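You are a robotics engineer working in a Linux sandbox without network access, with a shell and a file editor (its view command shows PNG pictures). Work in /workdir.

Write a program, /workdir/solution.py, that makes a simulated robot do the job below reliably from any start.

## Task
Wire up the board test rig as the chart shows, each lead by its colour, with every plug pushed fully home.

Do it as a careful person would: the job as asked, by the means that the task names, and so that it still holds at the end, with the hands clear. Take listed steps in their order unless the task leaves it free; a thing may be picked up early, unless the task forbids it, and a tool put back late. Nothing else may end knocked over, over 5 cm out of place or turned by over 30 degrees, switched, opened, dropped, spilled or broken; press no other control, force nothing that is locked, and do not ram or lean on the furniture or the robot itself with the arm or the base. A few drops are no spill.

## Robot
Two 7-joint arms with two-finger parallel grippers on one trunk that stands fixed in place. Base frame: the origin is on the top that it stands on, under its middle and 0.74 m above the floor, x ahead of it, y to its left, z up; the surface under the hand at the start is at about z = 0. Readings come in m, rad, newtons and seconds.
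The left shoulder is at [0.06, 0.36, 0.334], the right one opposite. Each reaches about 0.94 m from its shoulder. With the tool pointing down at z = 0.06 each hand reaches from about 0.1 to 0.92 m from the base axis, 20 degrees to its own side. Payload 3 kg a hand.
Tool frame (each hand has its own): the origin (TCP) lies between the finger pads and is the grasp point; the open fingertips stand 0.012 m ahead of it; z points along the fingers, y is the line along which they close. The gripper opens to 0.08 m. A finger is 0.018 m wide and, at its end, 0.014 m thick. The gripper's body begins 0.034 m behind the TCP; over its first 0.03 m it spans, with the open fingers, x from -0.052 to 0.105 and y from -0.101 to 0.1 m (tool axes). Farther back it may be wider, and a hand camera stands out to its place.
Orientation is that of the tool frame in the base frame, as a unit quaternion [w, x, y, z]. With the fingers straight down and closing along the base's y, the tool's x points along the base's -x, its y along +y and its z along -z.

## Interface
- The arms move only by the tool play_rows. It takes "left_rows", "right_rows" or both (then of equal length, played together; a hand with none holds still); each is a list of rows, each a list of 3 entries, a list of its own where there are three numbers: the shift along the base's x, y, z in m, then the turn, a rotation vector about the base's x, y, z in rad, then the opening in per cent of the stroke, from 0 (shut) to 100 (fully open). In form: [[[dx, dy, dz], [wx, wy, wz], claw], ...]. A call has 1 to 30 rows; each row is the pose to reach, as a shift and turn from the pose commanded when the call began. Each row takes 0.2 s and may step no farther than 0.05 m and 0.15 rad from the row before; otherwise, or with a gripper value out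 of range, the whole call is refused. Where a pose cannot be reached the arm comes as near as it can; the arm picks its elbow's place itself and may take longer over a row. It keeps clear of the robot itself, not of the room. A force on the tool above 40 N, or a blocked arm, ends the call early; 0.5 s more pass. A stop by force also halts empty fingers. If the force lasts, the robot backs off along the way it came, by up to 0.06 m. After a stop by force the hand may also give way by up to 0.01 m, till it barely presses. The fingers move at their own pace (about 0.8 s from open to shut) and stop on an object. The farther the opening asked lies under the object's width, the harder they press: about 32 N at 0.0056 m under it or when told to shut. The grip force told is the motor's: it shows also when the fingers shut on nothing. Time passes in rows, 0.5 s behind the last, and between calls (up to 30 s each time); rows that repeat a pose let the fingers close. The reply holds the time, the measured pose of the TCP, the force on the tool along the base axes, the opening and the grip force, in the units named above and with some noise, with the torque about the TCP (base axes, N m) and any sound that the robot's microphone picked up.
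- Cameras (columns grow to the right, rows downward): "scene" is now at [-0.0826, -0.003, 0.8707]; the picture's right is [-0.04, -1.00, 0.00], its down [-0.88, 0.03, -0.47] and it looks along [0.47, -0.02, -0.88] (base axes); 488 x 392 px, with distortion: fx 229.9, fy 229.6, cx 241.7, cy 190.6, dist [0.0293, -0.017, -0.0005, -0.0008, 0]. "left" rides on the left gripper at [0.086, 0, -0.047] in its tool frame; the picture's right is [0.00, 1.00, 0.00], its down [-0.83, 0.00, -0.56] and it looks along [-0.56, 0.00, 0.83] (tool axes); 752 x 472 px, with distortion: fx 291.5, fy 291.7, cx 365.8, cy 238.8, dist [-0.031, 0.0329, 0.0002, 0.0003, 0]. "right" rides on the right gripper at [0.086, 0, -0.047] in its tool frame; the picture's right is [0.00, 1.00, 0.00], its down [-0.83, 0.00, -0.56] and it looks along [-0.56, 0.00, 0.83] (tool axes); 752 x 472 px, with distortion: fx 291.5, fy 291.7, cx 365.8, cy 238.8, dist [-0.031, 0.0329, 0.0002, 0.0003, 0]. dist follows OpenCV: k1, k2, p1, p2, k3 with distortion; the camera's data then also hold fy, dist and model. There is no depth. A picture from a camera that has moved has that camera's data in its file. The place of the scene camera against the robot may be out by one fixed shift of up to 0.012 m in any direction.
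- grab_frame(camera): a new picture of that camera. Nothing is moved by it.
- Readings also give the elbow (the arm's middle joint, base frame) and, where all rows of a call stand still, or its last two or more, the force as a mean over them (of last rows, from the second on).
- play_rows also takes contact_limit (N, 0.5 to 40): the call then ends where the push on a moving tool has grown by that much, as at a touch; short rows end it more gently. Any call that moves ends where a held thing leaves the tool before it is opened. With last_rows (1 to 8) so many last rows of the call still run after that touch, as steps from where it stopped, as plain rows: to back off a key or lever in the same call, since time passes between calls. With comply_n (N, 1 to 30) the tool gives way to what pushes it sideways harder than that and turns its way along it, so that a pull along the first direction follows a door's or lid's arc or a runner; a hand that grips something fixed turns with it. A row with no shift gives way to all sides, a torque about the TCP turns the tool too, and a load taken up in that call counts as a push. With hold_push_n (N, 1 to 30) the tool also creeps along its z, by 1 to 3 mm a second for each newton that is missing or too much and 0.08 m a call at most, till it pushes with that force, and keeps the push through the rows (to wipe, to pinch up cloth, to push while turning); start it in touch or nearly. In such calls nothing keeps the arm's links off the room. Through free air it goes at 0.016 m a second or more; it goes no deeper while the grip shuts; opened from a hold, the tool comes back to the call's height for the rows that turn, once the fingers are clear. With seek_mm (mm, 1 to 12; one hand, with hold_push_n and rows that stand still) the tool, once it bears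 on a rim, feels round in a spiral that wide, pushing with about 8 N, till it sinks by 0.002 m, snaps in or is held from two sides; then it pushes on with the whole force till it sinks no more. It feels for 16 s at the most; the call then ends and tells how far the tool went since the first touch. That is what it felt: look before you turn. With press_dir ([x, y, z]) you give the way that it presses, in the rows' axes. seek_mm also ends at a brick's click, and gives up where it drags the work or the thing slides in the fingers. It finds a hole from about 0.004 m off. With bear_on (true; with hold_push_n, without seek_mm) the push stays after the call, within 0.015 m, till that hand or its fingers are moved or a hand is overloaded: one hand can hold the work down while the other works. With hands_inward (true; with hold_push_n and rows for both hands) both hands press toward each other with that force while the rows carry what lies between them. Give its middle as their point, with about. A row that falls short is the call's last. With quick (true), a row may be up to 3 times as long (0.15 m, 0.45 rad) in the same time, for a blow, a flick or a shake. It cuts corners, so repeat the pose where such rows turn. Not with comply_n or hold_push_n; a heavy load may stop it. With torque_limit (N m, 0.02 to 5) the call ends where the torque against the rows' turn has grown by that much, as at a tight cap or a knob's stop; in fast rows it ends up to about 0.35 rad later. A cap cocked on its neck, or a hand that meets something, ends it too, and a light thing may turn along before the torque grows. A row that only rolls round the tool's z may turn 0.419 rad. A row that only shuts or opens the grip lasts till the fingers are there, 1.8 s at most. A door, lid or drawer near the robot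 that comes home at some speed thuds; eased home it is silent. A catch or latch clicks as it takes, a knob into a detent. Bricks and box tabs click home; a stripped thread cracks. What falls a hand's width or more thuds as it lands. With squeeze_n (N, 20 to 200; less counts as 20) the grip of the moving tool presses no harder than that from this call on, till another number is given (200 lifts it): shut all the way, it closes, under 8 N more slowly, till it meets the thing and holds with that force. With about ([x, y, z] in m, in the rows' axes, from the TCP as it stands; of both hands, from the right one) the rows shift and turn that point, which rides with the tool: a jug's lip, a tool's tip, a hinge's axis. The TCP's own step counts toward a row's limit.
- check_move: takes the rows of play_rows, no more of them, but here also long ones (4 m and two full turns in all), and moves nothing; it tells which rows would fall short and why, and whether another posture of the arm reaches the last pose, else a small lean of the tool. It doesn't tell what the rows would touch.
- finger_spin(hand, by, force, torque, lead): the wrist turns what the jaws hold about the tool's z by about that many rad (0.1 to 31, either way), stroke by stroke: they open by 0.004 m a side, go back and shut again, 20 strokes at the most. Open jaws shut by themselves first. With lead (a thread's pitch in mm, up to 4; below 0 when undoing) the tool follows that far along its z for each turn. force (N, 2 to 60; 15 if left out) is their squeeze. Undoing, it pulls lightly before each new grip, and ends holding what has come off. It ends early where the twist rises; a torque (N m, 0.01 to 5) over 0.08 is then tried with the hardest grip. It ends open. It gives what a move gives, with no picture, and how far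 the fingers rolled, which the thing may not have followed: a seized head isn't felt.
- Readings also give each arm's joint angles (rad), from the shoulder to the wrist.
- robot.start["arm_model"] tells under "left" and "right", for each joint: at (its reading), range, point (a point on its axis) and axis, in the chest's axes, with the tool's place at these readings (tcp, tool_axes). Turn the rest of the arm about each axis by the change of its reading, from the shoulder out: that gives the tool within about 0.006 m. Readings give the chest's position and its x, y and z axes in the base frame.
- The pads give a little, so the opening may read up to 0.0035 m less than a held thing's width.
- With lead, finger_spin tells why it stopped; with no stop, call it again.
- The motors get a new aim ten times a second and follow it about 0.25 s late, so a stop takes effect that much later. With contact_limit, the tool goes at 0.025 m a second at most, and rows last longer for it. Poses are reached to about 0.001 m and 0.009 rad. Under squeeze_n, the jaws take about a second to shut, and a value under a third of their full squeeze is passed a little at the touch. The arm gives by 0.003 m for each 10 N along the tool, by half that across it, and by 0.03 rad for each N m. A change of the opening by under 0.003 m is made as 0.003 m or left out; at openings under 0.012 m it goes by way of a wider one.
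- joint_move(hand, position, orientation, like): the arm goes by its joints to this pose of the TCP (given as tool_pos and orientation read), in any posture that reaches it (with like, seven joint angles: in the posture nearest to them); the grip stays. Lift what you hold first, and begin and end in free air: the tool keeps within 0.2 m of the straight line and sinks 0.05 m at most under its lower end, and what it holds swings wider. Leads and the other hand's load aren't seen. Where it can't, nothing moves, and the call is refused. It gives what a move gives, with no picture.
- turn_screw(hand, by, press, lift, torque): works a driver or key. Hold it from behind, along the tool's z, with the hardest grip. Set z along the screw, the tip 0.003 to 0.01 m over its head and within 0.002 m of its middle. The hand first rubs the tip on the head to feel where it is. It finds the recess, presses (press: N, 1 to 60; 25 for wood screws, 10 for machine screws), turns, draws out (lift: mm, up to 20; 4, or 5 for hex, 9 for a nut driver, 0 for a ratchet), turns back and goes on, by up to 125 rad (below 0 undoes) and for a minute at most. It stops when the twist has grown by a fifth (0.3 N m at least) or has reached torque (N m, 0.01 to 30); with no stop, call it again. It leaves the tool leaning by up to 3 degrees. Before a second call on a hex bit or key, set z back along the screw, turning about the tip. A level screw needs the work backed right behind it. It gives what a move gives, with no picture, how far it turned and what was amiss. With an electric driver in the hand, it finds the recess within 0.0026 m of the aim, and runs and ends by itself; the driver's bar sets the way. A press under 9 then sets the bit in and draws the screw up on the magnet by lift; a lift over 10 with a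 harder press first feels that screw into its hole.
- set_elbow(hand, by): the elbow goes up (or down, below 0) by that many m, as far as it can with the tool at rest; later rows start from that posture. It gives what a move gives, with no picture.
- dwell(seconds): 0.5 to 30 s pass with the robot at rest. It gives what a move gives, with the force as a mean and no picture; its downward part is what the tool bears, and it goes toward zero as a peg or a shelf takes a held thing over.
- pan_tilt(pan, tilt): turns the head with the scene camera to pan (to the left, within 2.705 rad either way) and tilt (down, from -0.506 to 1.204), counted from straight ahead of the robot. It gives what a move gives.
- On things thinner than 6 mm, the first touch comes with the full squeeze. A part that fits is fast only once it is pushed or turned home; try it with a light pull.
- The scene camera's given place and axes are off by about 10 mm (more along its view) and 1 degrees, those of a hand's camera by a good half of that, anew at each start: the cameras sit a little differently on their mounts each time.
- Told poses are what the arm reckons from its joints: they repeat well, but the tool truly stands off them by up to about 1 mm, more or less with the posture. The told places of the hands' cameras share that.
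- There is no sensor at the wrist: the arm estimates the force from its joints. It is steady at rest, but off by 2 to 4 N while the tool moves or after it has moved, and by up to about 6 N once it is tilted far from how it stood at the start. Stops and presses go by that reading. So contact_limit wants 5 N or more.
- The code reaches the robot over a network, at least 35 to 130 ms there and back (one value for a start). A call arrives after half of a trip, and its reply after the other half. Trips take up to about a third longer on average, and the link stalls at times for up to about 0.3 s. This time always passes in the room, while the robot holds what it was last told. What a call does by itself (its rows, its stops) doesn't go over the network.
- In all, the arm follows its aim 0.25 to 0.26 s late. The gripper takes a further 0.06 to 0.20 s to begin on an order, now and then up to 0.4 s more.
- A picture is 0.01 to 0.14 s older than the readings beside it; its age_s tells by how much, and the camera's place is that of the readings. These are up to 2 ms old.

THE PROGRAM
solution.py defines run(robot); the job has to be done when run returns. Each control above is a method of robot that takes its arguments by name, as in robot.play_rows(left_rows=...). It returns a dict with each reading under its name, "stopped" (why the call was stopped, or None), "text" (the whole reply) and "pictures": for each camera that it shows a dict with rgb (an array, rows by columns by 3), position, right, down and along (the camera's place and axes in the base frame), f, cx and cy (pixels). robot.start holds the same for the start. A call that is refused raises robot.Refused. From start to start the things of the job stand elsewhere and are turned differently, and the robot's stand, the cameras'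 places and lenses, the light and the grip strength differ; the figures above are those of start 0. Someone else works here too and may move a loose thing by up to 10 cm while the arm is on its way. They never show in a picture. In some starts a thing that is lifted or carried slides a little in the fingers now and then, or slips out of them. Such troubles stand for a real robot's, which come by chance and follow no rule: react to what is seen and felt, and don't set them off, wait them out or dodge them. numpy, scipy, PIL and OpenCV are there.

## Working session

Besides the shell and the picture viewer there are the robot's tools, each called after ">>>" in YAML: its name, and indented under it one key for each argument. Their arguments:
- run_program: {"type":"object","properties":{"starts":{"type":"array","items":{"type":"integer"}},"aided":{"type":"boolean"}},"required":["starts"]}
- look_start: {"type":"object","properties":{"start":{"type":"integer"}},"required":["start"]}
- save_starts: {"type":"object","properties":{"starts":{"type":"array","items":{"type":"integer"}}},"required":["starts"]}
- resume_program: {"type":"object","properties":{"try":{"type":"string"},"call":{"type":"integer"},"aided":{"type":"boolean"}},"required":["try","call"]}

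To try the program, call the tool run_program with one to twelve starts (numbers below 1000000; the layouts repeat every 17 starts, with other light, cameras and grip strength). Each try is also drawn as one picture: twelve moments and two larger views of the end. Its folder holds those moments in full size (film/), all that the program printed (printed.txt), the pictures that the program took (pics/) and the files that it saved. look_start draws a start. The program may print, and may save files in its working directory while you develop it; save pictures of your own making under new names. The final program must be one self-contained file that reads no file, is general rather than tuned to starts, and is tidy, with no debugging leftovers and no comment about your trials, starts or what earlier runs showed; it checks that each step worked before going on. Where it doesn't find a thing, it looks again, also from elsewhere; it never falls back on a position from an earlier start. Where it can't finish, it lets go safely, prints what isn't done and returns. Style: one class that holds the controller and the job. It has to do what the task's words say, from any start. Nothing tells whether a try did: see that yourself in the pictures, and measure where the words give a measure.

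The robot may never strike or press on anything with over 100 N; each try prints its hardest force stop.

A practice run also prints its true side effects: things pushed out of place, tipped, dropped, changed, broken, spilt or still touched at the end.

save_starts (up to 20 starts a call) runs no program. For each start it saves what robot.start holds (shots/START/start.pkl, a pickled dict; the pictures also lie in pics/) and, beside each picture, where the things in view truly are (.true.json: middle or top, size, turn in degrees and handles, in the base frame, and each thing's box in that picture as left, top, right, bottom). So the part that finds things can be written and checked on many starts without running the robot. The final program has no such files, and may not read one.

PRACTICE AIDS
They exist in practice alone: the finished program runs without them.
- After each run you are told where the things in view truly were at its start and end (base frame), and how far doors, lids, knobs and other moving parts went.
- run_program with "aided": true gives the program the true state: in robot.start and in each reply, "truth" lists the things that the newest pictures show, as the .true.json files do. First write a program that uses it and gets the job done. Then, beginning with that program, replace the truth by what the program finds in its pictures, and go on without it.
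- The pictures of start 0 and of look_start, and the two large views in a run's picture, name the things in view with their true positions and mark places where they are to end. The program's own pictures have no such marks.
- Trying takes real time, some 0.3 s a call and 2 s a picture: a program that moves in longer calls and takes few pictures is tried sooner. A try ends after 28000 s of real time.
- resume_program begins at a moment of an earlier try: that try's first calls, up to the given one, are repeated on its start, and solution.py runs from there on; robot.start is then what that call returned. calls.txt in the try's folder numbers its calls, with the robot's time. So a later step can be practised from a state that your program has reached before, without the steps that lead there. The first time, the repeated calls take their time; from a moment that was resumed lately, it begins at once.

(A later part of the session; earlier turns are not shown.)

```bash
cd /workdir; cat src/h_job.py
```

```text
# ---------------------------------------------------------------- the controller and the job

class RigWirer:
    """One hand works at a time while the other waits aside. A step that fails raises RuntimeError."""

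    def __init__(self, robot):
        self.robot = robot
        self.state = robot.start
        self.hand = None
        self.arms, self.nominal, self.opening, self.mount_error, self.rigs = {}, {}, {}, {}, {}
        for hand in HANDS:
            self.arms[hand] = arm_model(robot.start["arm_model"][hand], np.array(robot.start["chest position"]))
            self.nominal[hand] = compose(invert(self.pose(hand)), told_pose(robot.start["pictures"][hand]))
            self.opening[hand] = robot.start[hand + "_finger_gap"]
            self.mount_error[hand] = np.zeros(6)
        self.wiring = {}
        self.plugged = {}
        self.loose = {colour: [] for colour in PLUGS}
        self.crossed = set()
        self.missed = []
        self.held = None
        self.heard = {"snap": 0, "pop": 0}

    # ------------------------------------------------------------ readings and motion

    @property
    def arm(self):
        return self.arms[self.hand]

    @property
    def rig(self):
        return self.rigs[self.hand]

    @property
    def gap(self):
        return self.state[self.hand + "_finger_gap"]

    @property
    def force(self):
        return np.array(self.state.get(self.hand + "_mean force", self.state[self.hand + "_force"]))

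    @property
    def angles(self):
        return np.array(self.state[self.hand + "_joint angles"])

    def pose(self, hand=None):
        hand = hand or self.hand
        rotation = Rotation.from_quat(np.roll(self.state[hand + "_orientation"], -1))
        return np.array(self.state[hand + "_tool_pos"]), rotation.as_matrix()

    def call(self, control, **arguments):
        """Calls one of the robot's controls, and listens for plugs that snap in or pop out."""
        reply = control(**arguments)
        for sound in self.heard:
            self.heard[sound] += str(reply.get("heard")).count(sound)
        return reply

    def picture(self, camera):
        return self.call(self.robot.grab_frame, camera=camera)["pictures"][camera]

    def look(self):
        return make_view(self.picture(self.hand), self.nominal[self.hand], self.mount_error[self.hand])

    def play(self, shift=(0, 0, 0), swing=(0, 0, 0), step=0.02, hold=0, **limits):
        """Shifts and turns the tool evenly. With limits, tells whether one of them stopped the motion."""
        count = int(np.clip(np.ceil(max(np.linalg.norm(shift) / step, np.linalg.norm(swing) / 0.1)), 1, 30 - hold))
        claw = float(np.clip(100 * self.opening[self.hand] / STROKE, 0, 100))
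        rows = [[[float(v) * k / count for v in shift], [float(v) * k / count for v in swing], claw]
                for k in [*range(1, count + 1), *[count] * hold]]
        self.state = self.call(self.robot.play_rows, **{self.hand + "_rows": rows}, **limits)
        if self.state["stopped"] and not limits:
            raise RuntimeError(self.state["stopped"])
        return bool(self.state["stopped"])

    def move(self, goal, **options):
        """A short straight move. With limits, tells whether one of them stopped it."""
        position, rotation = self.pose()
        stopped = self.play(goal[0] - position, turn_between(rotation, goal[1]), **options)
        if not stopped and np.linalg.norm(self.pose()[0] - goal[0]) > 0.008:
            raise RuntimeError("the arm fell short of its goal")
        return stopped

    def set_fingers(self, opening):
        if abs(opening - self.opening[self.hand]) > 0.001:
            self.opening[self.hand] = opening
            self.play(hold=2)

    def travel(self, *goals, tolerance=0.015, onward=None):
        """A long move near the straight lines through some poses, in postures that keep the elbow in and up.

        With a lead in the hand it is slow, and ends as soon as the cable pulls.
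        """
        path = plan_path(self.arm, self.angles, [self.pose(), *goals], onward, tolerance)
        if path is None:
            raise RuntimeError("the way is out of the arm's reach")
        for (position, rotation), like in path:
            if self.held:
                here = self.pose()
                if self.play(position - here[0], turn_between(here[1], rotation), step=0.01, contact_limit=10):
                    raise RuntimeError("the lead is caught or has left the fingers")
                actual, planned = strain(self.arm, np.array([self.angles, like]))
                if actual < planned + 6 and np.linalg.norm(self.pose()[0] - position) < 0.005:
                    continue
            quaternion = np.roll(Rotation.from_matrix(rotation).as_quat(), 1)
            try:
                self.state = self.call(self.robot.joint_move, hand=self.hand, position=position.tolist(),
                                       orientation=quaternion.tolist(), like=like.tolist())
            except self.robot.Refused:
                self.move((position, rotation))
            if self.state["stopped"]:
                raise RuntimeError(self.state["stopped"])

    def rise(self, height=CLEAR_HEIGHT):
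        """Takes the hand straight up, and frees the open fingers of a cable that holds them back."""
        for attempt in range(5):
            up = height - self.pose()[0][2]
            if up < 0.01 or not self.play([0, 0, up], step=0.006, contact_limit=10) or self.held:
                return
            self.shed_cable(1 + attempt // 2)
        raise RuntimeError("a cable holds the hand back")

    def shed_cable(self, reach):
        """A cable hangs on the ledge of a pad: the fingers open wide and give way to the side it pulls to."""
        position, rotation = self.pose()
        side = rotation[:, 1] * np.sign(self.force @ rotation[:, 1])
        self.play([0, 0, np.clip(0.075 - position[2], -0.02 * reach, 0)])
        self.opening[self.hand] = 0.07
        self.play(0.04 * reach * side, step=0.008, contact_limit=10)

    def park(self):
        self.rise()
        self.travel((PARK * [1, -inward(self.arm), 1], fingers_down(0, 0.7)), tolerance=0.05)

    def use(self, hand):
        if hand != self.hand:
            self.park()
            self.hand = hand
            self.travel((np.array([0.42, -0.2 * inward(self.arms[hand]), 0.35]), fingers_down()), tolerance=0.05)

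    # ------------------------------------------------------------ finding the rig

    def find_rig(self):
        """Parks the hands, spots the rig with the head and measures it with each hand's camera."""
        for self.hand in HANDS:
            self.set_fingers(0.0)
            self.park()
        pan, tilt = self.state["head pan, tilt"]
        for turn_by, lift_by in ((0, 0), (0, 0.15), (0.3, 0.1), (-0.3, 0.1)):
            if turn_by or lift_by:
                self.state = self.call(self.robot.pan_tilt, pan=pan + turn_by, tilt=tilt - lift_by)
            guess = spot_rig(make_view(self.picture("scene")))
            if guess:
                break
        else:
            raise RuntimeError("the rig was not found")
        for hand in HANDS:
            self.use(hand)
            guess = self.measure_rig(guess)
            for aside in (0.0, -0.2 * inward(self.arms[hand])):
                self.look_down(place(guess, [-0.19, aside, 0]), 0.24)
                self.crossed |= crossings(self.loose)

    def measure_rig(self, guess):
        """Pictures of the sockets from several sides give the rig's pose and how the camera sits."""
        side = 1 if self.hand == "left" else -1
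        for extra in (0.0, 0.03, -0.03):
            pictures, rig = [], None
            for back, aside, height, yaw, tilt in ((0.10, 0.10, 0.15, 0.0, 0.5), (0.09, 0.02, 0.10, 0.3, 0.4),
                                                   (0.09, 0.14, 0.10, -0.3, 0.4), (0.07, 0.06, 0.07, 0.0, 0.2)):
                self.travel((place(rig or guess, [-back, side * aside + extra, height]),
                             fingers_down(side * yaw, tilt)), tolerance=0.025)
                pictures.append(self.picture(self.hand))
                rig = rig or match_sockets(make_view(pictures[-1]), guess)
                if rig is None:
                    break
            self.rise()
            result = rig and adjust(pictures, self.nominal[self.hand], rig)
            if result:
                self.rigs[self.hand], self.mount_error[self.hand] = result
                return self.rig
        raise RuntimeError("the sockets were not found")

    # ------------------------------------------------------------ finding the plugs

    def free_sockets(self, colour):
        return [name for name in self.wiring[colour] if name not in self.plugged]

    def look_down(self, point, height=0.15, nearest=-0.09):
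        """Maps the bench from above a point and notes the loose plugs that show."""
        if point[1] * inward(self.arm) > 0.2 and len(self.rigs) == 2:
            self.use("left" if point[1] > 0 else "right")
        x, y, _ = within(self.rig, point)
        self.rise()
        self.travel((place(self.rig, [min(x, nearest) + 0.065, y, height]), self.rig[1] @ fingers_down(0, -0.35)))
        bench = bench_map(self.look(), self.rig, self.plugged)
        bench.leads, bench.plugs = map_leads(bench, self.rig, self.plugged), {}
        for colour in self.wiring:
            count = len(self.free_sockets(colour))
            found = bench.plugs[colour] = find_plugs(bench, self.rig, colour)[:count] if count else []
            for plug in found:
                survey_plug(plug, bench.leads)
            unseen = [old for old in self.loose[colour] if (height > 0.2 or not on_map(bench, old.middle))
                      and all(np.linalg.norm(old.middle - plug.middle) > 0.03 for plug in found)]
            self.loose[colour] = (found + unseen)[:count]
        return bench

    def locate(self, colour):
        """A bench map from right above a lead's loose plugs; searches the bench if they are not where last seen."""
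        search = [(-0.17, y, 0.24) for y in (0.25, -0.25)] + [(-0.1, y, 0.15) for y in np.arange(-0.3, 0.41, 0.14)]
        search += [(-0.26, y, 0.24) for y in (0.35, 0.12, -0.12, -0.35)]
        for looks in range(22):
            if self.loose[colour]:
                points = [plug.middle for plug in self.loose[colour]]
                point = np.mean(points, 0) if np.ptp(points, axis=0).max() < 0.09 else points[0]
                del self.loose[colour][0]
                bench = self.look_down(point)
                if any(np.linalg.norm(plug.middle - point) < 0.06 or looks > 2 for plug in bench.plugs[colour]):
                    return bench
            elif search:
                x, y, height = search.pop(0)
                self.look_down(place(self.rig, [x, y, 0]), height)
        raise LookupError("no loose plug was found")

    # ------------------------------------------------------------ handling a plug

    def check_hold(self, shape):
        if not 2 * shape.half_width - 0.0028 < self.gap < shape.widest:
            raise RuntimeError("the plug is not between the fingers")

    def take(self, plug, grasp, bench):
        """Shuts the fingers on a plug or its cable, after a second look from close by.

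        Among hanging cables the fingers come down shut and push them aside, so that none gets between them.
        """
        tool = grasp.tool
        self.missed.append(tool[0])
        self.travel((np.r_[tool[0][:2], CLEAR_HEIGHT], tool[1]), onward=tool)
        self.opening[self.hand] = 0.0 if grasp.hanging > 4 else grasp.opening
        self.move(shifted(tool, [0, 0, 0.046]), hold=1)
        if grasp.on_body:
            pose, fits = fit_plug(self.look(), grey_near(bench, plug.middle), plug.colour, plug.pose,
                                  [0.002, 0.003, 0.001, 0.05, 0.03, 0.06], 10.0)
            if fits.sum() > 20 and fits.mean() > 0.4:
                tool = grasp_pose(pose, grasp)
            elif grasp.hanging + grasp.lying == 0:
                raise RuntimeError("the plug is no longer where it was seen")
        above = shifted(tool, [0, 0, 0.0145 - grasp.height])
        if self.opening[self.hand] == 0:
            start = shifted(above, sweep_start(self.rig, self.plugged, plug, tool))
            self.move(shifted(start, [0, 0, 0.032]), hold=1)
            self.move(start, step=0.005, contact_limit=8)
            self.move(above, step=0.005, contact_limit=8)
            self.set_fingers(grasp.opening)
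        else:
            self.move(shifted(above, [0, 0, 0.006]))
        self.move(tool, step=0.003, contact_limit=7)
        short = self.pose()[0] - tool[0]
        if np.linalg.norm(short) > 0.0055 or grasp.height + short[2] > plug.shape.half_height + 0.0005:
            raise RuntimeError("something lies under the hand")
        self.set_fingers(0.0)
        if grasp.on_body:
            self.check_hold(plug.shape)
        elif not EMPTY_GAP < self.gap < 0.008:
            raise RuntimeError("the cable is not between the fingers")
        self.missed.pop()

    def draw_back(self, grasp):
        """Brings the held plug far enough from the rig to pass up between the plugs that are in."""
        room = within(self.rig, self.pose()[0])[0] + min(0.08 + grasp.behind, 0.14)
        if room > 0.002:
            self.play(-room * self.rig[1][:, 0] + [0, 0, 0.002], step=0.005, contact_limit=25)

    def lift(self, plug, grasp):
        """Draws a plug out from under the cables that cross it and lifts it."""
        x, y, _ = within(plug.pose, plug.hanging).T
        crossing = x[(np.abs(y) < 0.008) & (x > -0.02 - 2 * grasp.behind) & (x < plug.shape.pin + 0.003)]
        if len(crossing) > 10:
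            self.play(-min(plug.shape.pin + 0.006 - np.median(crossing), 0.045) * grasp.ahead + [0, 0, 0.003],
                      step=0.005, contact_limit=8)
        self.draw_back(grasp)
        self.rise(CARRY_HEIGHT)

    def lay_out(self, step):
        """Lifts a whole lead till it hangs free of all others, and lands its far plug on a clear spot."""
        colour = step.plug.colour
        y = inward(self.arm) * np.clip(inward(self.arm) * self.pose()[0][1], -0.3, 0.1)
        apex = np.array([self.rig[0][0] - 0.12, y, HANG_HEIGHT - step.grasp.behind]), fingers_down(0, -0.2)
        path = landing_path(self.arm, self.rig, step.landing, step.grasp)
        self.travel(apex, onward=path[0], tolerance=0.025)
        self.crossed = {pair for pair in self.crossed if colour not in pair}
        self.travel(*path, onward=(step.landing + [0.02, 0, CARRY_HEIGHT], fingers_down(0, step.grasp.tilt)))
        self.loose[colour] = [step.plug, SimpleNamespace(middle=step.landing, crowding=step.plug.crowding)]

    def lay_down(self, step):
        """Lays the held plug on a clear place, trailing it so that it lies straight."""
        plug, grasp = step.plug, step.grasp
        other_end = step.goals[1] if step.landing is None else within(self.rig, step.landing)[1]
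        spots = clear_spots(self.rig, step.overview, plug.colour, step.goals[0], other_end)
        pose = laying_pose(self.arm, self.rig, spots, grasp)
        trail = np.array([0 if grasp.on_body else min(grasp.behind, 0.04), 0, 0])
        self.travel((np.r_[(pose[0] + trail)[:2], CARRY_HEIGHT], pose[1]), onward=pose)
        self.move(shifted(pose, trail + [0, 0, 0.04]))
        self.move(pose, step=0.005, contact_limit=7)
        plug.middle = pose[0] + [grasp.behind, 0, 0]
        self.release()

    def release(self):
        self.held = None
        self.set_fingers(max(self.gap + 0.009, 0.015))
        self.rise(FREE_HEIGHT)

    def let_go(self):
        """After a step that failed: lays down whatever is held and takes the hand up out of the way."""
        if self.held and self.gap > EMPTY_GAP:
            try:
                self.draw_back(self.held.grasp)
                self.rise(CARRY_HEIGHT)
                self.lay_down(self.held)
            except RuntimeError as trouble:
                print(f"The plug is put down on the spot: {trouble}")
        if self.opening[self.hand] == 0 and self.gap > EMPTY_GAP:
            self.play([0, 0, min(0.018 - self.pose()[0][2], 0)], step=0.005, contact_limit=8)
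            self.release()
        self.held = None
        self.rise(FREE_HEIGHT)

    def carry_out(self, step):
        """Takes a plug and, if the grasp is fit for that, plugs it in; else lays it down in a better place."""
        plug, grasp = step.plug, step.grasp
        self.take(plug, grasp, step.bench)
        self.held, hold = step, hold_on(self.pose(), plug, grasp)
        self.lift(plug, grasp)
        if step.landing is not None:
            self.lay_out(step)
        if not step.plugging:
            return self.lay_down(step)
        self.check_hold(plug.shape)
        socket, step.at_socket = self.aim(plug, step.name, hold), True
        self.push_home(plug.shape, socket, hold, self.enter(plug.shape, socket, hold))
        self.leave_socket(plug, step.name)

    def leave_socket(self, plug, name):
        self.plugged[name], self.held = plug.colour, None
        self.loose[plug.colour] = [other for other in self.loose[plug.colour] if other is not plug]
        self.set_fingers(2 * plug.shape.half_width + 0.009)
        self.play(self.rig[1] @ [-0.012, 0, 0.03], step=0.012)
        self.rise(FREE_HEIGHT)

    def aim(self, plug, name, hold):
        """Carries the plug to its socket and looks past it; gives the socket's pose as the camera sees it."""
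        socket = socket_point(self.rig, name), self.rig[1]
        side = np.sign(within(socket, self.pose()[0])[1]) or 1.0

        def tool_at(back, aside, up):
            return compose(socket, compose((np.array([-plug.shape.pin - back, aside, up]), np.eye(3)), invert(hold)))

        self.travel(tool_at(0.035, 0.018 * side, 0.045), onward=tool_at(-plug.shape.pin, 0, 0))
        for aside in (0.018, -0.018, 0.0):
            self.move(tool_at(0.012, aside * side, 0.028), hold=1)
            self.check_hold(plug.shape)
            offset = socket_offset(self.look(), self.rig, name, self.plugged)
            if offset is not None:
                return shifted(socket, offset)
        return socket

    def depth(self, shape, socket, hold):
        return within(socket, place(self.pose(), hold[0]))[0] + shape.pin

    def enter(self, shape, socket, hold):
        """Feeds the pin into the socket gently; feels for the hole, also higher and lower, if it meets the rim."""
        axis, self.heard["snap"] = socket[1][:, 0], 0
        start = compose(shifted(socket, -(shape.pin + 0.005) * axis), invert(hold))
        self.move(shifted(start, [0, 0, 0.024] - 0.004 * axis))
        self.move(shifted(start, -0.002 * axis), step=0.008)
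        for up in (0.0, 0.005, -0.005):
            self.move(shifted(start, [0, 0, up]), hold=2)
            self.check_hold(shape)
            rest = self.force
            self.play(0.0105 * axis, step=0.0012, hold=2, contact_limit=12)
            if self.depth(shape, socket, hold) < 0.0025:
                self.play(-0.003 * axis, hold=1)
                self.play(hold=3, hold_push_n=12, seek_mm=4, press_dir=axis.tolist())
            if self.depth(shape, socket, hold) > 0.0025:
                return rest
            self.play(-0.005 * axis)
        raise RuntimeError("the pin does not enter the socket")

    def push_home(self, shape, socket, hold, rest):
        """Pushes till the plug snaps home, giving way to side forces. One that jams is worked up and down."""
        axis = socket[1][:, 0]
        for lift in (0, 8, -8, 14, -14):
            for _ in range(7):
                load, depth = self.force - rest, self.depth(shape, socket, hold)
                push = -load @ axis
                if self.heard["snap"]:
                    return
                self.check_hold(shape)
                if push > 32 or depth > shape.pin + 0.004:
                    break
                ahead = np.clip(shape.pin - depth + 0.001, 0.0015, (36 - push) * GIVE)
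                self.play(ahead * axis + (load + push * axis - [0, 0, lift]) * GIVE, step=0.0012, hold=2, contact_limit=40)
            self.play((self.force - rest) * GIVE, step=0.004, hold=2, contact_limit=40)
            if depth > shape.pin + 0.004:
                break
        if not self.heard["snap"]:
            raise RuntimeError("the plug does not snap home")

    # ------------------------------------------------------------ choosing the next step

    def hooked(self, colour):
        """Whether a loose lead may be hooked into one that goes far from it. The keyed lead is kept lying flat."""
        middles = {lead: np.mean([SOCKETS[name] for name in names]) for lead, names in self.wiring.items()}
        return len(self.free_sockets(colour)) == 2 and PLUGS[colour] is not USB and any(
            frozenset((colour, other)) in self.crossed and abs(middles[other] - middles[colour]) > 0.15
            for other in middles)

    def next_step(self, colour, wanted):
        """Looks at a lead and chooses which hand takes which of its plugs, how, and for which wanted socket.

        With no socket wanted, the plug is only laid beside the other one. A lead that may be hooked into
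        another is laid out anew. The held plug then goes to the socket on the hand's inward side, because
        the wrist turns far enough only that way.
        """
        free = self.free_sockets(colour)
        goals = dict(zip(self.wiring[colour], lead_ends(self.wiring[colour], [*wanted, *self.plugged])))
        overview = self.look_down(place(self.rig, [-0.16, np.mean(list(goals.values())), 0]), 0.24)
        bench, hooked = self.locate(colour), self.hooked(colour)
        plugs = bench.plugs[colour]
        for plugging in (True, False) if wanted else (False,):
            steps = []
            for hand in HANDS:
                arm, rig = self.arms[hand], self.rigs[hand]
                names = [max(free, key=lambda name: inward(arm) * SOCKETS[name])]
                pairs = itertools.product(plugs, names) if hooked else pair_up(rig, plugs, free)
                for rank, (plug, name) in enumerate(pairs):
                    scene = arm, rig, self.plugged, self.missed, plug
                    cost, grasp = plugging_grasp(*scene, name) if plugging else fetching_grasp(*scene)
                    if grasp is None or plugging and name not in wanted:
                        continue
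                    ends = [goals[end] for end in sorted(goals, key=name.__ne__)]
                    extra, landing = 1.5 * rank + 6 * hooked, None
                    if hooked and grasp.behind < 0.065:
                        extra, landing = landing_spot(arm, rig, overview, colour, ends, grasp)
                    steps.append(SimpleNamespace(
                        cost=cost + extra - 2 * plug.clarity + (hand != self.hand), hand=hand, plug=plug, grasp=grasp,
                        name=name, goals=ends, plugging=plugging, landing=landing, bench=bench, overview=overview,
                        at_socket=False))
            if any(step.cost < np.inf for step in steps):
                return min(steps, key=lambda step: step.cost)
        raise LookupError("a plug lies where no hand can take it")

    # ------------------------------------------------------------ checking the sockets

    def plug_in(self, colour, name):
        """Looks at a socket from above; gives the plug of this colour that sticks in it, or None."""
        for aside in (0.0, 0.03, -0.03):
            bench = self.look_down(place(self.rig, [0, SOCKETS[name] + aside, 0]), 0.15, nearest=-0.03)
            plug = plug_at_socket(bench, (socket_point(self.rig, name), self.rig[1]), colour)
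            if plug and (plug.out < OUT_LIMIT or aside):
                return plug
        return None

    def reseat(self, colour, name):
        """Pushes a plug home that sticks in its socket only in part, if there is one."""
        plug = self.plug_in(colour, name)
        if plug is None:
            return
        socket = socket_point(self.rig, name), self.rig[1]
        grasp = socket_grasp(self.rig, plug, socket)
        self.travel((np.r_[grasp.tool[0][:2], CLEAR_HEIGHT], grasp.tool[1]), onward=grasp.tool)
        self.opening[self.hand] = grasp.opening
        self.move(shifted(grasp.tool, [0, 0, 0.03]), hold=2)
        if self.move(grasp.tool, step=0.003, contact_limit=7):
            raise RuntimeError("something lies under the hand")
        self.set_fingers(0.0)
        self.check_hold(plug.shape)
        self.held = SimpleNamespace(plug=plug, grasp=grasp, landing=None, overview=plug.bench,
                                    goals=[SOCKETS[end] for end in sorted(self.wiring[colour], key=name.__ne__)])
        self.heard["snap"] = 0
        self.push_home(plug.shape, socket, compose(invert(self.pose()), plug.pose), self.force)
        self.leave_socket(plug, name)

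    def inspect(self):
        """Looks at every plug that was put in, and sees to those that are missing or stand out.

        For each pop that was heard, the plug that stands out farthest counts among these.
        """
        out = {}
        for name in sorted(self.plugged, key=lambda name: inward(self.arm) * SOCKETS[name]):
            plug = self.plug_in(self.plugged[name], name)
            out[name] = plug.out if plug else np.inf
        faulty = [name for rank, name in enumerate(sorted(out, key=out.get, reverse=True))
                  if out[name] > OUT_LIMIT or rank < self.heard["pop"]]
        for name in faulty:
            self.attempt(self.reseat, self.plugged.pop(name), name)
        self.heard["pop"] = 0
        if faulty:
            raise RuntimeError(f"the plug was not home in {', '.join(faulty)}")

    # ------------------------------------------------------------ the job

    def attempt(self, action, *arguments):
        """Does something and tells whether it worked; if not, says why and frees the hand."""
        try:
            action(*arguments)
            return True
        except (RuntimeError, self.robot.Refused) as trouble:
            print(f"Trouble: {trouble}")
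        for _ in range(2):
            with contextlib.suppress(RuntimeError, self.robot.Refused):
                self.let_go()
                break
        return False

    def advance(self, colour, wanted):
        step = self.next_step(colour, wanted)
        if not wanted and abs(within(self.rig, step.plug.middle)[1] - step.goals[0]) < 0.03:
            return
        self.use(step.hand)
        if not self.attempt(self.carry_out, step) and step.at_socket and step.name not in self.plugged:
            self.reseat(colour, step.name)

    def connect(self, colour, names):
        """Plugs a lead into the named sockets, and lays a plug that is left over beside the other one."""
        attempts, self.missed = 0, []
        while wanted := [name for name in names if name not in self.plugged]:
            if attempts == 6:
                raise LookupError("its plug cannot be brought home")
            count = len(self.plugged)
            self.attempt(self.advance, colour, wanted)
            attempts = 0 if len(self.plugged) > count else attempts + 1
        if self.free_sockets(colour):
            self.attempt(self.advance, colour, [])

    def wire_up(self):
        """Connects lead after lead, till all have had their turn or a plug is heard to pop out."""
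        waiting = set()
        while not self.heard["pop"]:
            colours = [colour for colour in self.wiring if self.free_sockets(colour) and colour not in waiting]
            if not colours:
                return
            colour, names = next_sockets(self.rig, self.wiring, self.loose, self.plugged, colours)
            try:
                self.connect(colour, names)
            except LookupError as trouble:
                print(f"The {colour} lead has to wait: {trouble}")
                waiting.add(colour)

    def run(self):
        self.wiring = CHART
        if any(self.attempt(self.find_rig) for _ in range(3)):
            for _ in range(5):
                self.wire_up()
                if self.attempt(self.inspect) and not any(map(self.free_sockets, self.wiring)):
                    break
        self.attempt(self.park)
        for colour in self.wiring:
            for name in self.free_sockets(colour):
                print(f"Not done: the {colour} lead is not in the socket {name}.")


def run(robot):
    RigWirer(robot).run()
```

```bash
cd /workdir; cat src/g_plan.py
```

```text
# ---------------------------------------------------------------- choosing grasps

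HAND_POINTS = np.vstack([
    box_points((-0.022, 0.022), (-0.101, 0.101), (-0.034, -0.034), 0.011),
    box_points((-0.028, 0.028), (-0.103, 0.103), (-0.075, -0.055), 0.03),
    box_points((-0.052, -0.029), (-0.018, 0.018), (-0.045, -0.045), 0.004),
    box_points((-0.052, -0.052), (-0.018, 0.018), (-0.082, -0.045), 0.012),
    box_points((0.094, 0.094), (-0.022, 0.022), (-0.049, -0.049), 0.011),
    box_points((0.109, 0.109), (-0.022, 0.022), (-0.068, -0.068), 0.011)])


def clearance(tool, opening, rig, plugged):
    """How far the hand stays from the instruments and the plugs in them, at a pose and straight above it."""
    outer = opening / 2 + FINGER_THICKNESS
    fingers = box_points((-0.009, 0.009), (-outer, outer), (-0.034, 0.012), 0.015)
    x, y, z = within(rig, place(tool, np.vstack([HAND_POINTS, fingers]))).T[..., None]
    blocks = [(0.0, *instrument) for instrument in INSTRUMENTS]
    blocks += [(0.042, SOCKETS[name] - 0.008, SOCKETS[name] + 0.008, SOCKET_HEIGHT + 0.006) for name in plugged]
    depth, right, left, top = np.array(blocks).T
    gaps = np.maximum([-depth - x, np.maximum(right - y, y - left), z - top], 0)
    return np.linalg.norm(gaps, axis=0).min()


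def grasp_pose(plug, grasp):
    """The tool's pose for a grasp on a lying plug or its cable."""
    point = place(plug, grasp.point)
    point[2] = grasp.height + 0.012 * np.cos(grasp.tilt) + 0.009 * np.sin(grasp.tilt)
    return point, fingers_down(yaw_of(plug[1]) + grasp.yaw, grasp.tilt)


def under_fingers(points, tool, opening, margin=0.0):
    """The area of a bench map's points that lies under or between the open fingers."""
    frame = tool[0], heading(yaw_of(-tool[1]))
    return area_within(points, frame, (-0.011 - 2 * margin, 0.014 + margin), opening / 2 + FINGER_THICKNESS + margin)


def make_grasp(plug, point, yaw, skew, tilt, width):
    """A grasp at a point and yaw in the plug's frame. On the body, the fingertips stay above lying cables."""
    on_body = point[0] > -BODY_LENGTH and np.linalg.norm(point) < BODY_LENGTH
    grasp = SimpleNamespace(point=point, yaw=yaw + skew, tilt=tilt, on_body=on_body, height=0.0012 if on_body else 0.0003,
                            behind=0.007, ahead=plug.pose[1][:, 0],
                            opening=(width + 0.018 * abs(np.sin(skew))) / np.cos(skew) + 0.009)
    tool = grasp_pose(plug.pose, grasp)
    grasp.bodies = under_fingers(plug.bodies, tool, grasp.opening)
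    grasp.lying = under_fingers(plug.lying, tool, grasp.opening, 0.001)
    grasp.hanging = under_fingers(plug.hanging, tool, grasp.opening, 0.003)
    if on_body and grasp.lying > 12:
        grasp.height = 0.0042
    grasp.tool = grasp_pose(plug.pose, grasp)
    return grasp


def can_take(arm, rig, plugged, grasp):
    """Whether the wrist can turn that far, which is farther inward than outward, and the hand has room."""
    return (-1.6 < inward(arm) * yaw_of(-grasp.tool[1]) < 2.9
            and clearance(grasp.tool, grasp.opening, rig, plugged) > 0.0045)


def misses_near(tool, missed):
    return sum(np.linalg.norm(tool[0][:2] - point[:2]) < 0.008 for point in missed)


def hold_on(tool, plug, grasp):
    """The pose in the tool of a plug that lay flat and that the fingers have centred and squared."""
    rotation = heading(yaw_of(-tool[1]))
    front = np.r_[tool[0][:2], plug.shape.half_height] - rotation @ grasp.point
    return compose(invert(tool), (front, rotation))


def plugging_grasp(arm, rig, plugged, missed, plug, name):
    """The cost of the best grasp with which this arm can take a plug and push it into a socket, and that grasp."""
    options, point, socket = [], np.array([-GRIP_BACK, 0, 0]), (socket_point(rig, name), rig[1])
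    for share, tilt in itertools.product(np.arange(0, 0.81, 0.2), np.arange(0.25, 0.56, 0.025)):
        skew = -np.clip(yaw_of(plug.pose[1]), -share, share)
        grasp = make_grasp(plug, point, 0.0, skew, tilt, 2 * plug.shape.half_width)
        home = compose(socket, invert(hold_on(grasp.tool, plug, grasp)))
        if (grasp.bodies < 10 and misses_near(grasp.tool, missed) < 2 and can_take(arm, rig, plugged, grasp)
                and clearance(home, 2 * plug.shape.half_width + 0.009, rig, []) > 0.002):
            cost = 3 * tilt + 3 * skew ** 2 + share / 10 + (grasp.lying > 12) + min(grasp.hanging / 50, 4)
            options.append((cost, grasp, home))
    options = sorted(options, key=lambda option: option[0])[:25]
    costs = [cost + max(least_strain(arm, pose) for pose in (grasp.tool, shifted(grasp.tool, [0, 0, 0.11]), home))
             for cost, grasp, home in options]
    return (min(costs), options[np.argmin(costs)][1]) if options and min(costs) < 10 else (np.inf, None)


def socket_grasp(rig, plug, socket):
    """The most upright grasp on a plug in a socket that leaves the hand room to push it home."""
    grasp = SimpleNamespace(point=np.array([-GRIP_BACK, 0, 0]), yaw=0.0, on_body=True, behind=0.007,
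                            height=SOCKET_HEIGHT - plug.shape.half_height + 0.0012,
                            opening=2 * plug.shape.half_width + 0.009)
    for grasp.tilt in np.arange(0.25, 0.56, 0.025):
        if clearance(grasp_pose(socket, grasp), grasp.opening, rig, []) > 0.002:
            break
    grasp.tool = grasp_pose((plug.pose[0], socket[1]), grasp)
    return grasp


def fetching_grasp(arm, rig, plugged, missed, plug):
    """The cost of the best grasp anywhere on a plug or its cable, to bring it to a better place, and that grasp."""
    options = []
    for index, frame in enumerate(plug.cable[:20]):
        point, rotation = compose(invert(plug.pose), frame)
        width = 2 * plug.shape.half_width if index < 2 else 0.007
        for skew, tilt in itertools.product(np.arange(-0.9, 0.91, 0.3), (0.0, 0.2, 0.4)):
            grasp = make_grasp(plug, point, yaw_of(rotation), skew, tilt, width)
            grasp.behind, grasp.ahead = 0.01 * index, frame[1][:, 0]
            if can_take(arm, rig, plugged, grasp):
                options.append((grasp.bodies / 4 + grasp.lying / (150 if grasp.on_body else 25) + grasp.hanging / 50
                                + 4 * np.sin(skew) ** 2 + tilt + 3 * misses_near(grasp.tool, missed)
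                                + (0 if grasp.on_body else 0.5 + 0.2 * index), grasp))
    options = sorted(options, key=lambda option: option[0])[:50]
    costs = [cost + max(least_strain(arm, shifted(grasp.tool, [0, 0, up])) for up in (0, 0.11)) for cost, grasp in options]
    return (min(costs), options[np.argmin(costs)][1]) if options and min(costs) < 60 else (np.inf, None)


def sweep_start(rig, plugged, plug, tool):
    """How far aside the shut fingers come down, clear of the hanging cables, to push them out of the way."""
    options = [(np.inf, np.zeros(3))]
    for distance, angle in itertools.product(np.arange(0, 0.046, 0.0075), np.arange(16) * np.pi / 8):
        shift = distance * rig[1] @ heading(angle)[:, 0]
        start = shifted(tool, shift + [0, 0, 0.01])
        if clearance(start, 0.0, rig, plugged) > 0.004:
            taut = max(distance * np.cos(angle), 0)
            options.append((under_fingers(plug.hanging, start, 0.0, 0.003) / 25 + 25 * distance + 80 * taut, shift))
    return min(options, key=lambda option: option[0])[1]


# ---------------------------------------------------------------- choosing places and the order

def clear_spots(rig, bench, colour, wanted, other_end):
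    """Places for a plug to lie in front of the rig, with their costs, the best first.

    A good place is clear of the other leads, near the rig's y = wanted, and on that side of the
    lead's other end, which is at y = other_end.
    """
    others = [lead for name, lead in bench.leads.items() if name != colour]
    unseen = bench.grid[~bench.seen][::9]
    points = within(rig, np.vstack([lead.raised for lead in others] + [unseen]))
    weights = np.concatenate([np.full(len(lead.raised), 1.5 + 2 * lead.hangs) + lead.wide for lead in others]
                             + [np.full(len(unseen), 2.0)])
    options = []
    for depth, width in itertools.product(np.arange(0.08, 0.161, 0.01), np.arange(0.05, 0.25, 0.007)):
        y = other_end + width * np.sign(wanted - other_end)
        covered = weights @ np.exp(-((points[:, 0] + depth) / 0.03) ** 2 - ((points[:, 1] - y) / 0.028) ** 2) / 200
        too_wide = max(width - min(abs(wanted - other_end) + 0.03, 0.17), 0)
        cost = covered + 4 * abs(y - wanted) + 8 * abs(depth - 0.1) + 30 * too_wide
        options.append((cost, place(rig, [-depth, y, 0])))
    return sorted(options, key=lambda option: option[0])


def landing_path(arm, rig, spot, grasp):
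    """Tool poses that lower the far plug of a hanging lead onto a spot and lead the held plug round in a U.

    The held plug always points the way it goes, so that the lead comes to lie without a twist.
    """
    side, top = inward(arm), HANG_HEIGHT - grasp.behind
    return [(place((spot, rig[1]), [-back, side * aside, max(top - drop, 0.13)]),
             rig[1] @ heading(0, -lean) @ fingers_down(side * yaw, grasp.tilt))
            for back, aside, drop, yaw, lean in ((0.02, 0.02, 0.0, 2.7, 0.1), (0.02, 0.02, 0.06, 2.7, 0.2),
                                                 (0.07, 0.025, 0.15, 2.7, 0.35), (0.11, 0.035, 0.25, 2.5, 0.4),
                                                 (0.09, 0.07, 0.32, 1.3, 0.35))]


def landing_spot(arm, rig, bench, colour, goals, grasp):
    """The cost of the best place for a lead's far plug while the held one goes to y = goals[0], and that place."""
    options = [(cost + max(least_strain(arm, pose) for pose in landing_path(arm, rig, spot, grasp)), spot)
               for cost, spot in clear_spots(rig, bench, colour, goals[1], goals[0])[:90:3]]
    return min(options, key=lambda option: option[0])


def laying_pose(arm, rig, spots, grasp):
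    """The tool's pose that lays a held plug on the best of some spots, pointing at the rig."""
    options = [(cost, (spot + [-grasp.behind, 0, min(grasp.tool[0][2], 0.017)], fingers_down(0, grasp.tilt)))
               for cost, spot in spots[:120:2]]
    return min(options, key=lambda option: option[0] + least_strain(arm, option[1]))[1]


def pair_up(rig, plugs, names):
    """Pairs of a plug and a socket's name, the best first: a lead's two ends are not to cross."""
    def across(plug, name):
        return SOCKETS[name] - within(rig, plug.middle)[1]

    pairs = list(itertools.product(plugs, names))
    if len(plugs) == len(names) == 2:
        right, left = zip(sorted(plugs, key=lambda plug: plug.middle[1]), sorted(names, key=SOCKETS.get))
        pairs = [pair for pair, outward in ((right, -1), (left, 1)) if outward * across(*pair) > -0.02] or [right, left]
    return sorted(pairs, key=lambda pair: abs(across(*pair)))


def lead_ends(names, filled):
    """Where along the rig a lead's ends belong: each at its socket if that is filled, else beside the other."""
    return tuple(SOCKETS[name] if name in filled else SOCKETS[other] + 0.055 * np.sign(SOCKETS[name] - SOCKETS[other])
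                 for name, other in itertools.permutations(names))


@functools.cache
def covering(ends, x, y):
    """How badly a lead that hangs between two places along the rig covers a plug at x, y of the rig's frame."""
    middle, half = np.mean(ends), np.ptp(ends) / 2
    leg = np.array([[0, half], [-0.07, half], [-0.18, 0.022], [-0.2, 0]])
    distances = [min(segment_distance(np.array([x, side * (y - middle)]), *part) for part in zip(leg, leg[1:]))
                 for side in (1, -1)]
    return (np.exp(-(np.array(distances) / 0.028) ** 2).sum() * np.interp(-x, (0.04, 0.08, 0.16), (2.0, 1.0, 0.7))
            * np.interp(half, (0.03, 0.06), (3.5, 1.0)))


def next_sockets(rig, wiring, loose, plugged, colours):
    """The lead to go on with and the sockets to fill now, in the order in which cables cover loose plugs least.

    One free plug is enough to take a lead. Where that helps, a lead's second plug waits for other leads.
    """
    lying = {colour: [(*within(rig, plug.middle)[:2], plug.crowding) for plug in loose[colour]] for colour in colours}

    @functools.cache
    def best(filled):
        ends = {colour: lead_ends(names, filled) for colour, names in wiring.items() if not filled.isdisjoint(names)}
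        options = []
        for colour in colours:
            free, plugs = tuple(name for name in wiring[colour] if name not in filled), lying[colour]
            if not free:
                continue
            if len(free) == 1 and colour not in plugged.values():
                plugs = [(-0.1, ends[colour][wiring[colour].index(free[0])], {})]
            others = [other for other in wiring if other != colour]
            costs = [sum(covering(ends[other], x, y) for other in others if other in ends) ** 1.5
                     * (3 if PLUGS[colour] is USB else 1)
                     + sum(crowding.get(other, 0) for other in others if other not in ends) for x, y, crowding in plugs]
            cost = min(costs, default=0) + 0.5 * max(costs, default=0)
            options.append((cost + best(filled.union(free))[0], colour, free))
            if len(free) == 2 and plugs and PLUGS[colour] is not USB:
                farther = max(free, key=lambda name: abs(SOCKETS[name] - plugs[0][1]))
                cost += 0.5 + 0.3 * sum(covering(lead_ends(free, [farther]), x, y)
                                        for other in colours if other in others and other not in ends for x, y, _ in lying[other])
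                options.append((cost + best(filled | {farther})[0], colour, (farther,)))
        return min(options, default=(0.0, None, ()))

    return best(frozenset(plugged))[1:]
```

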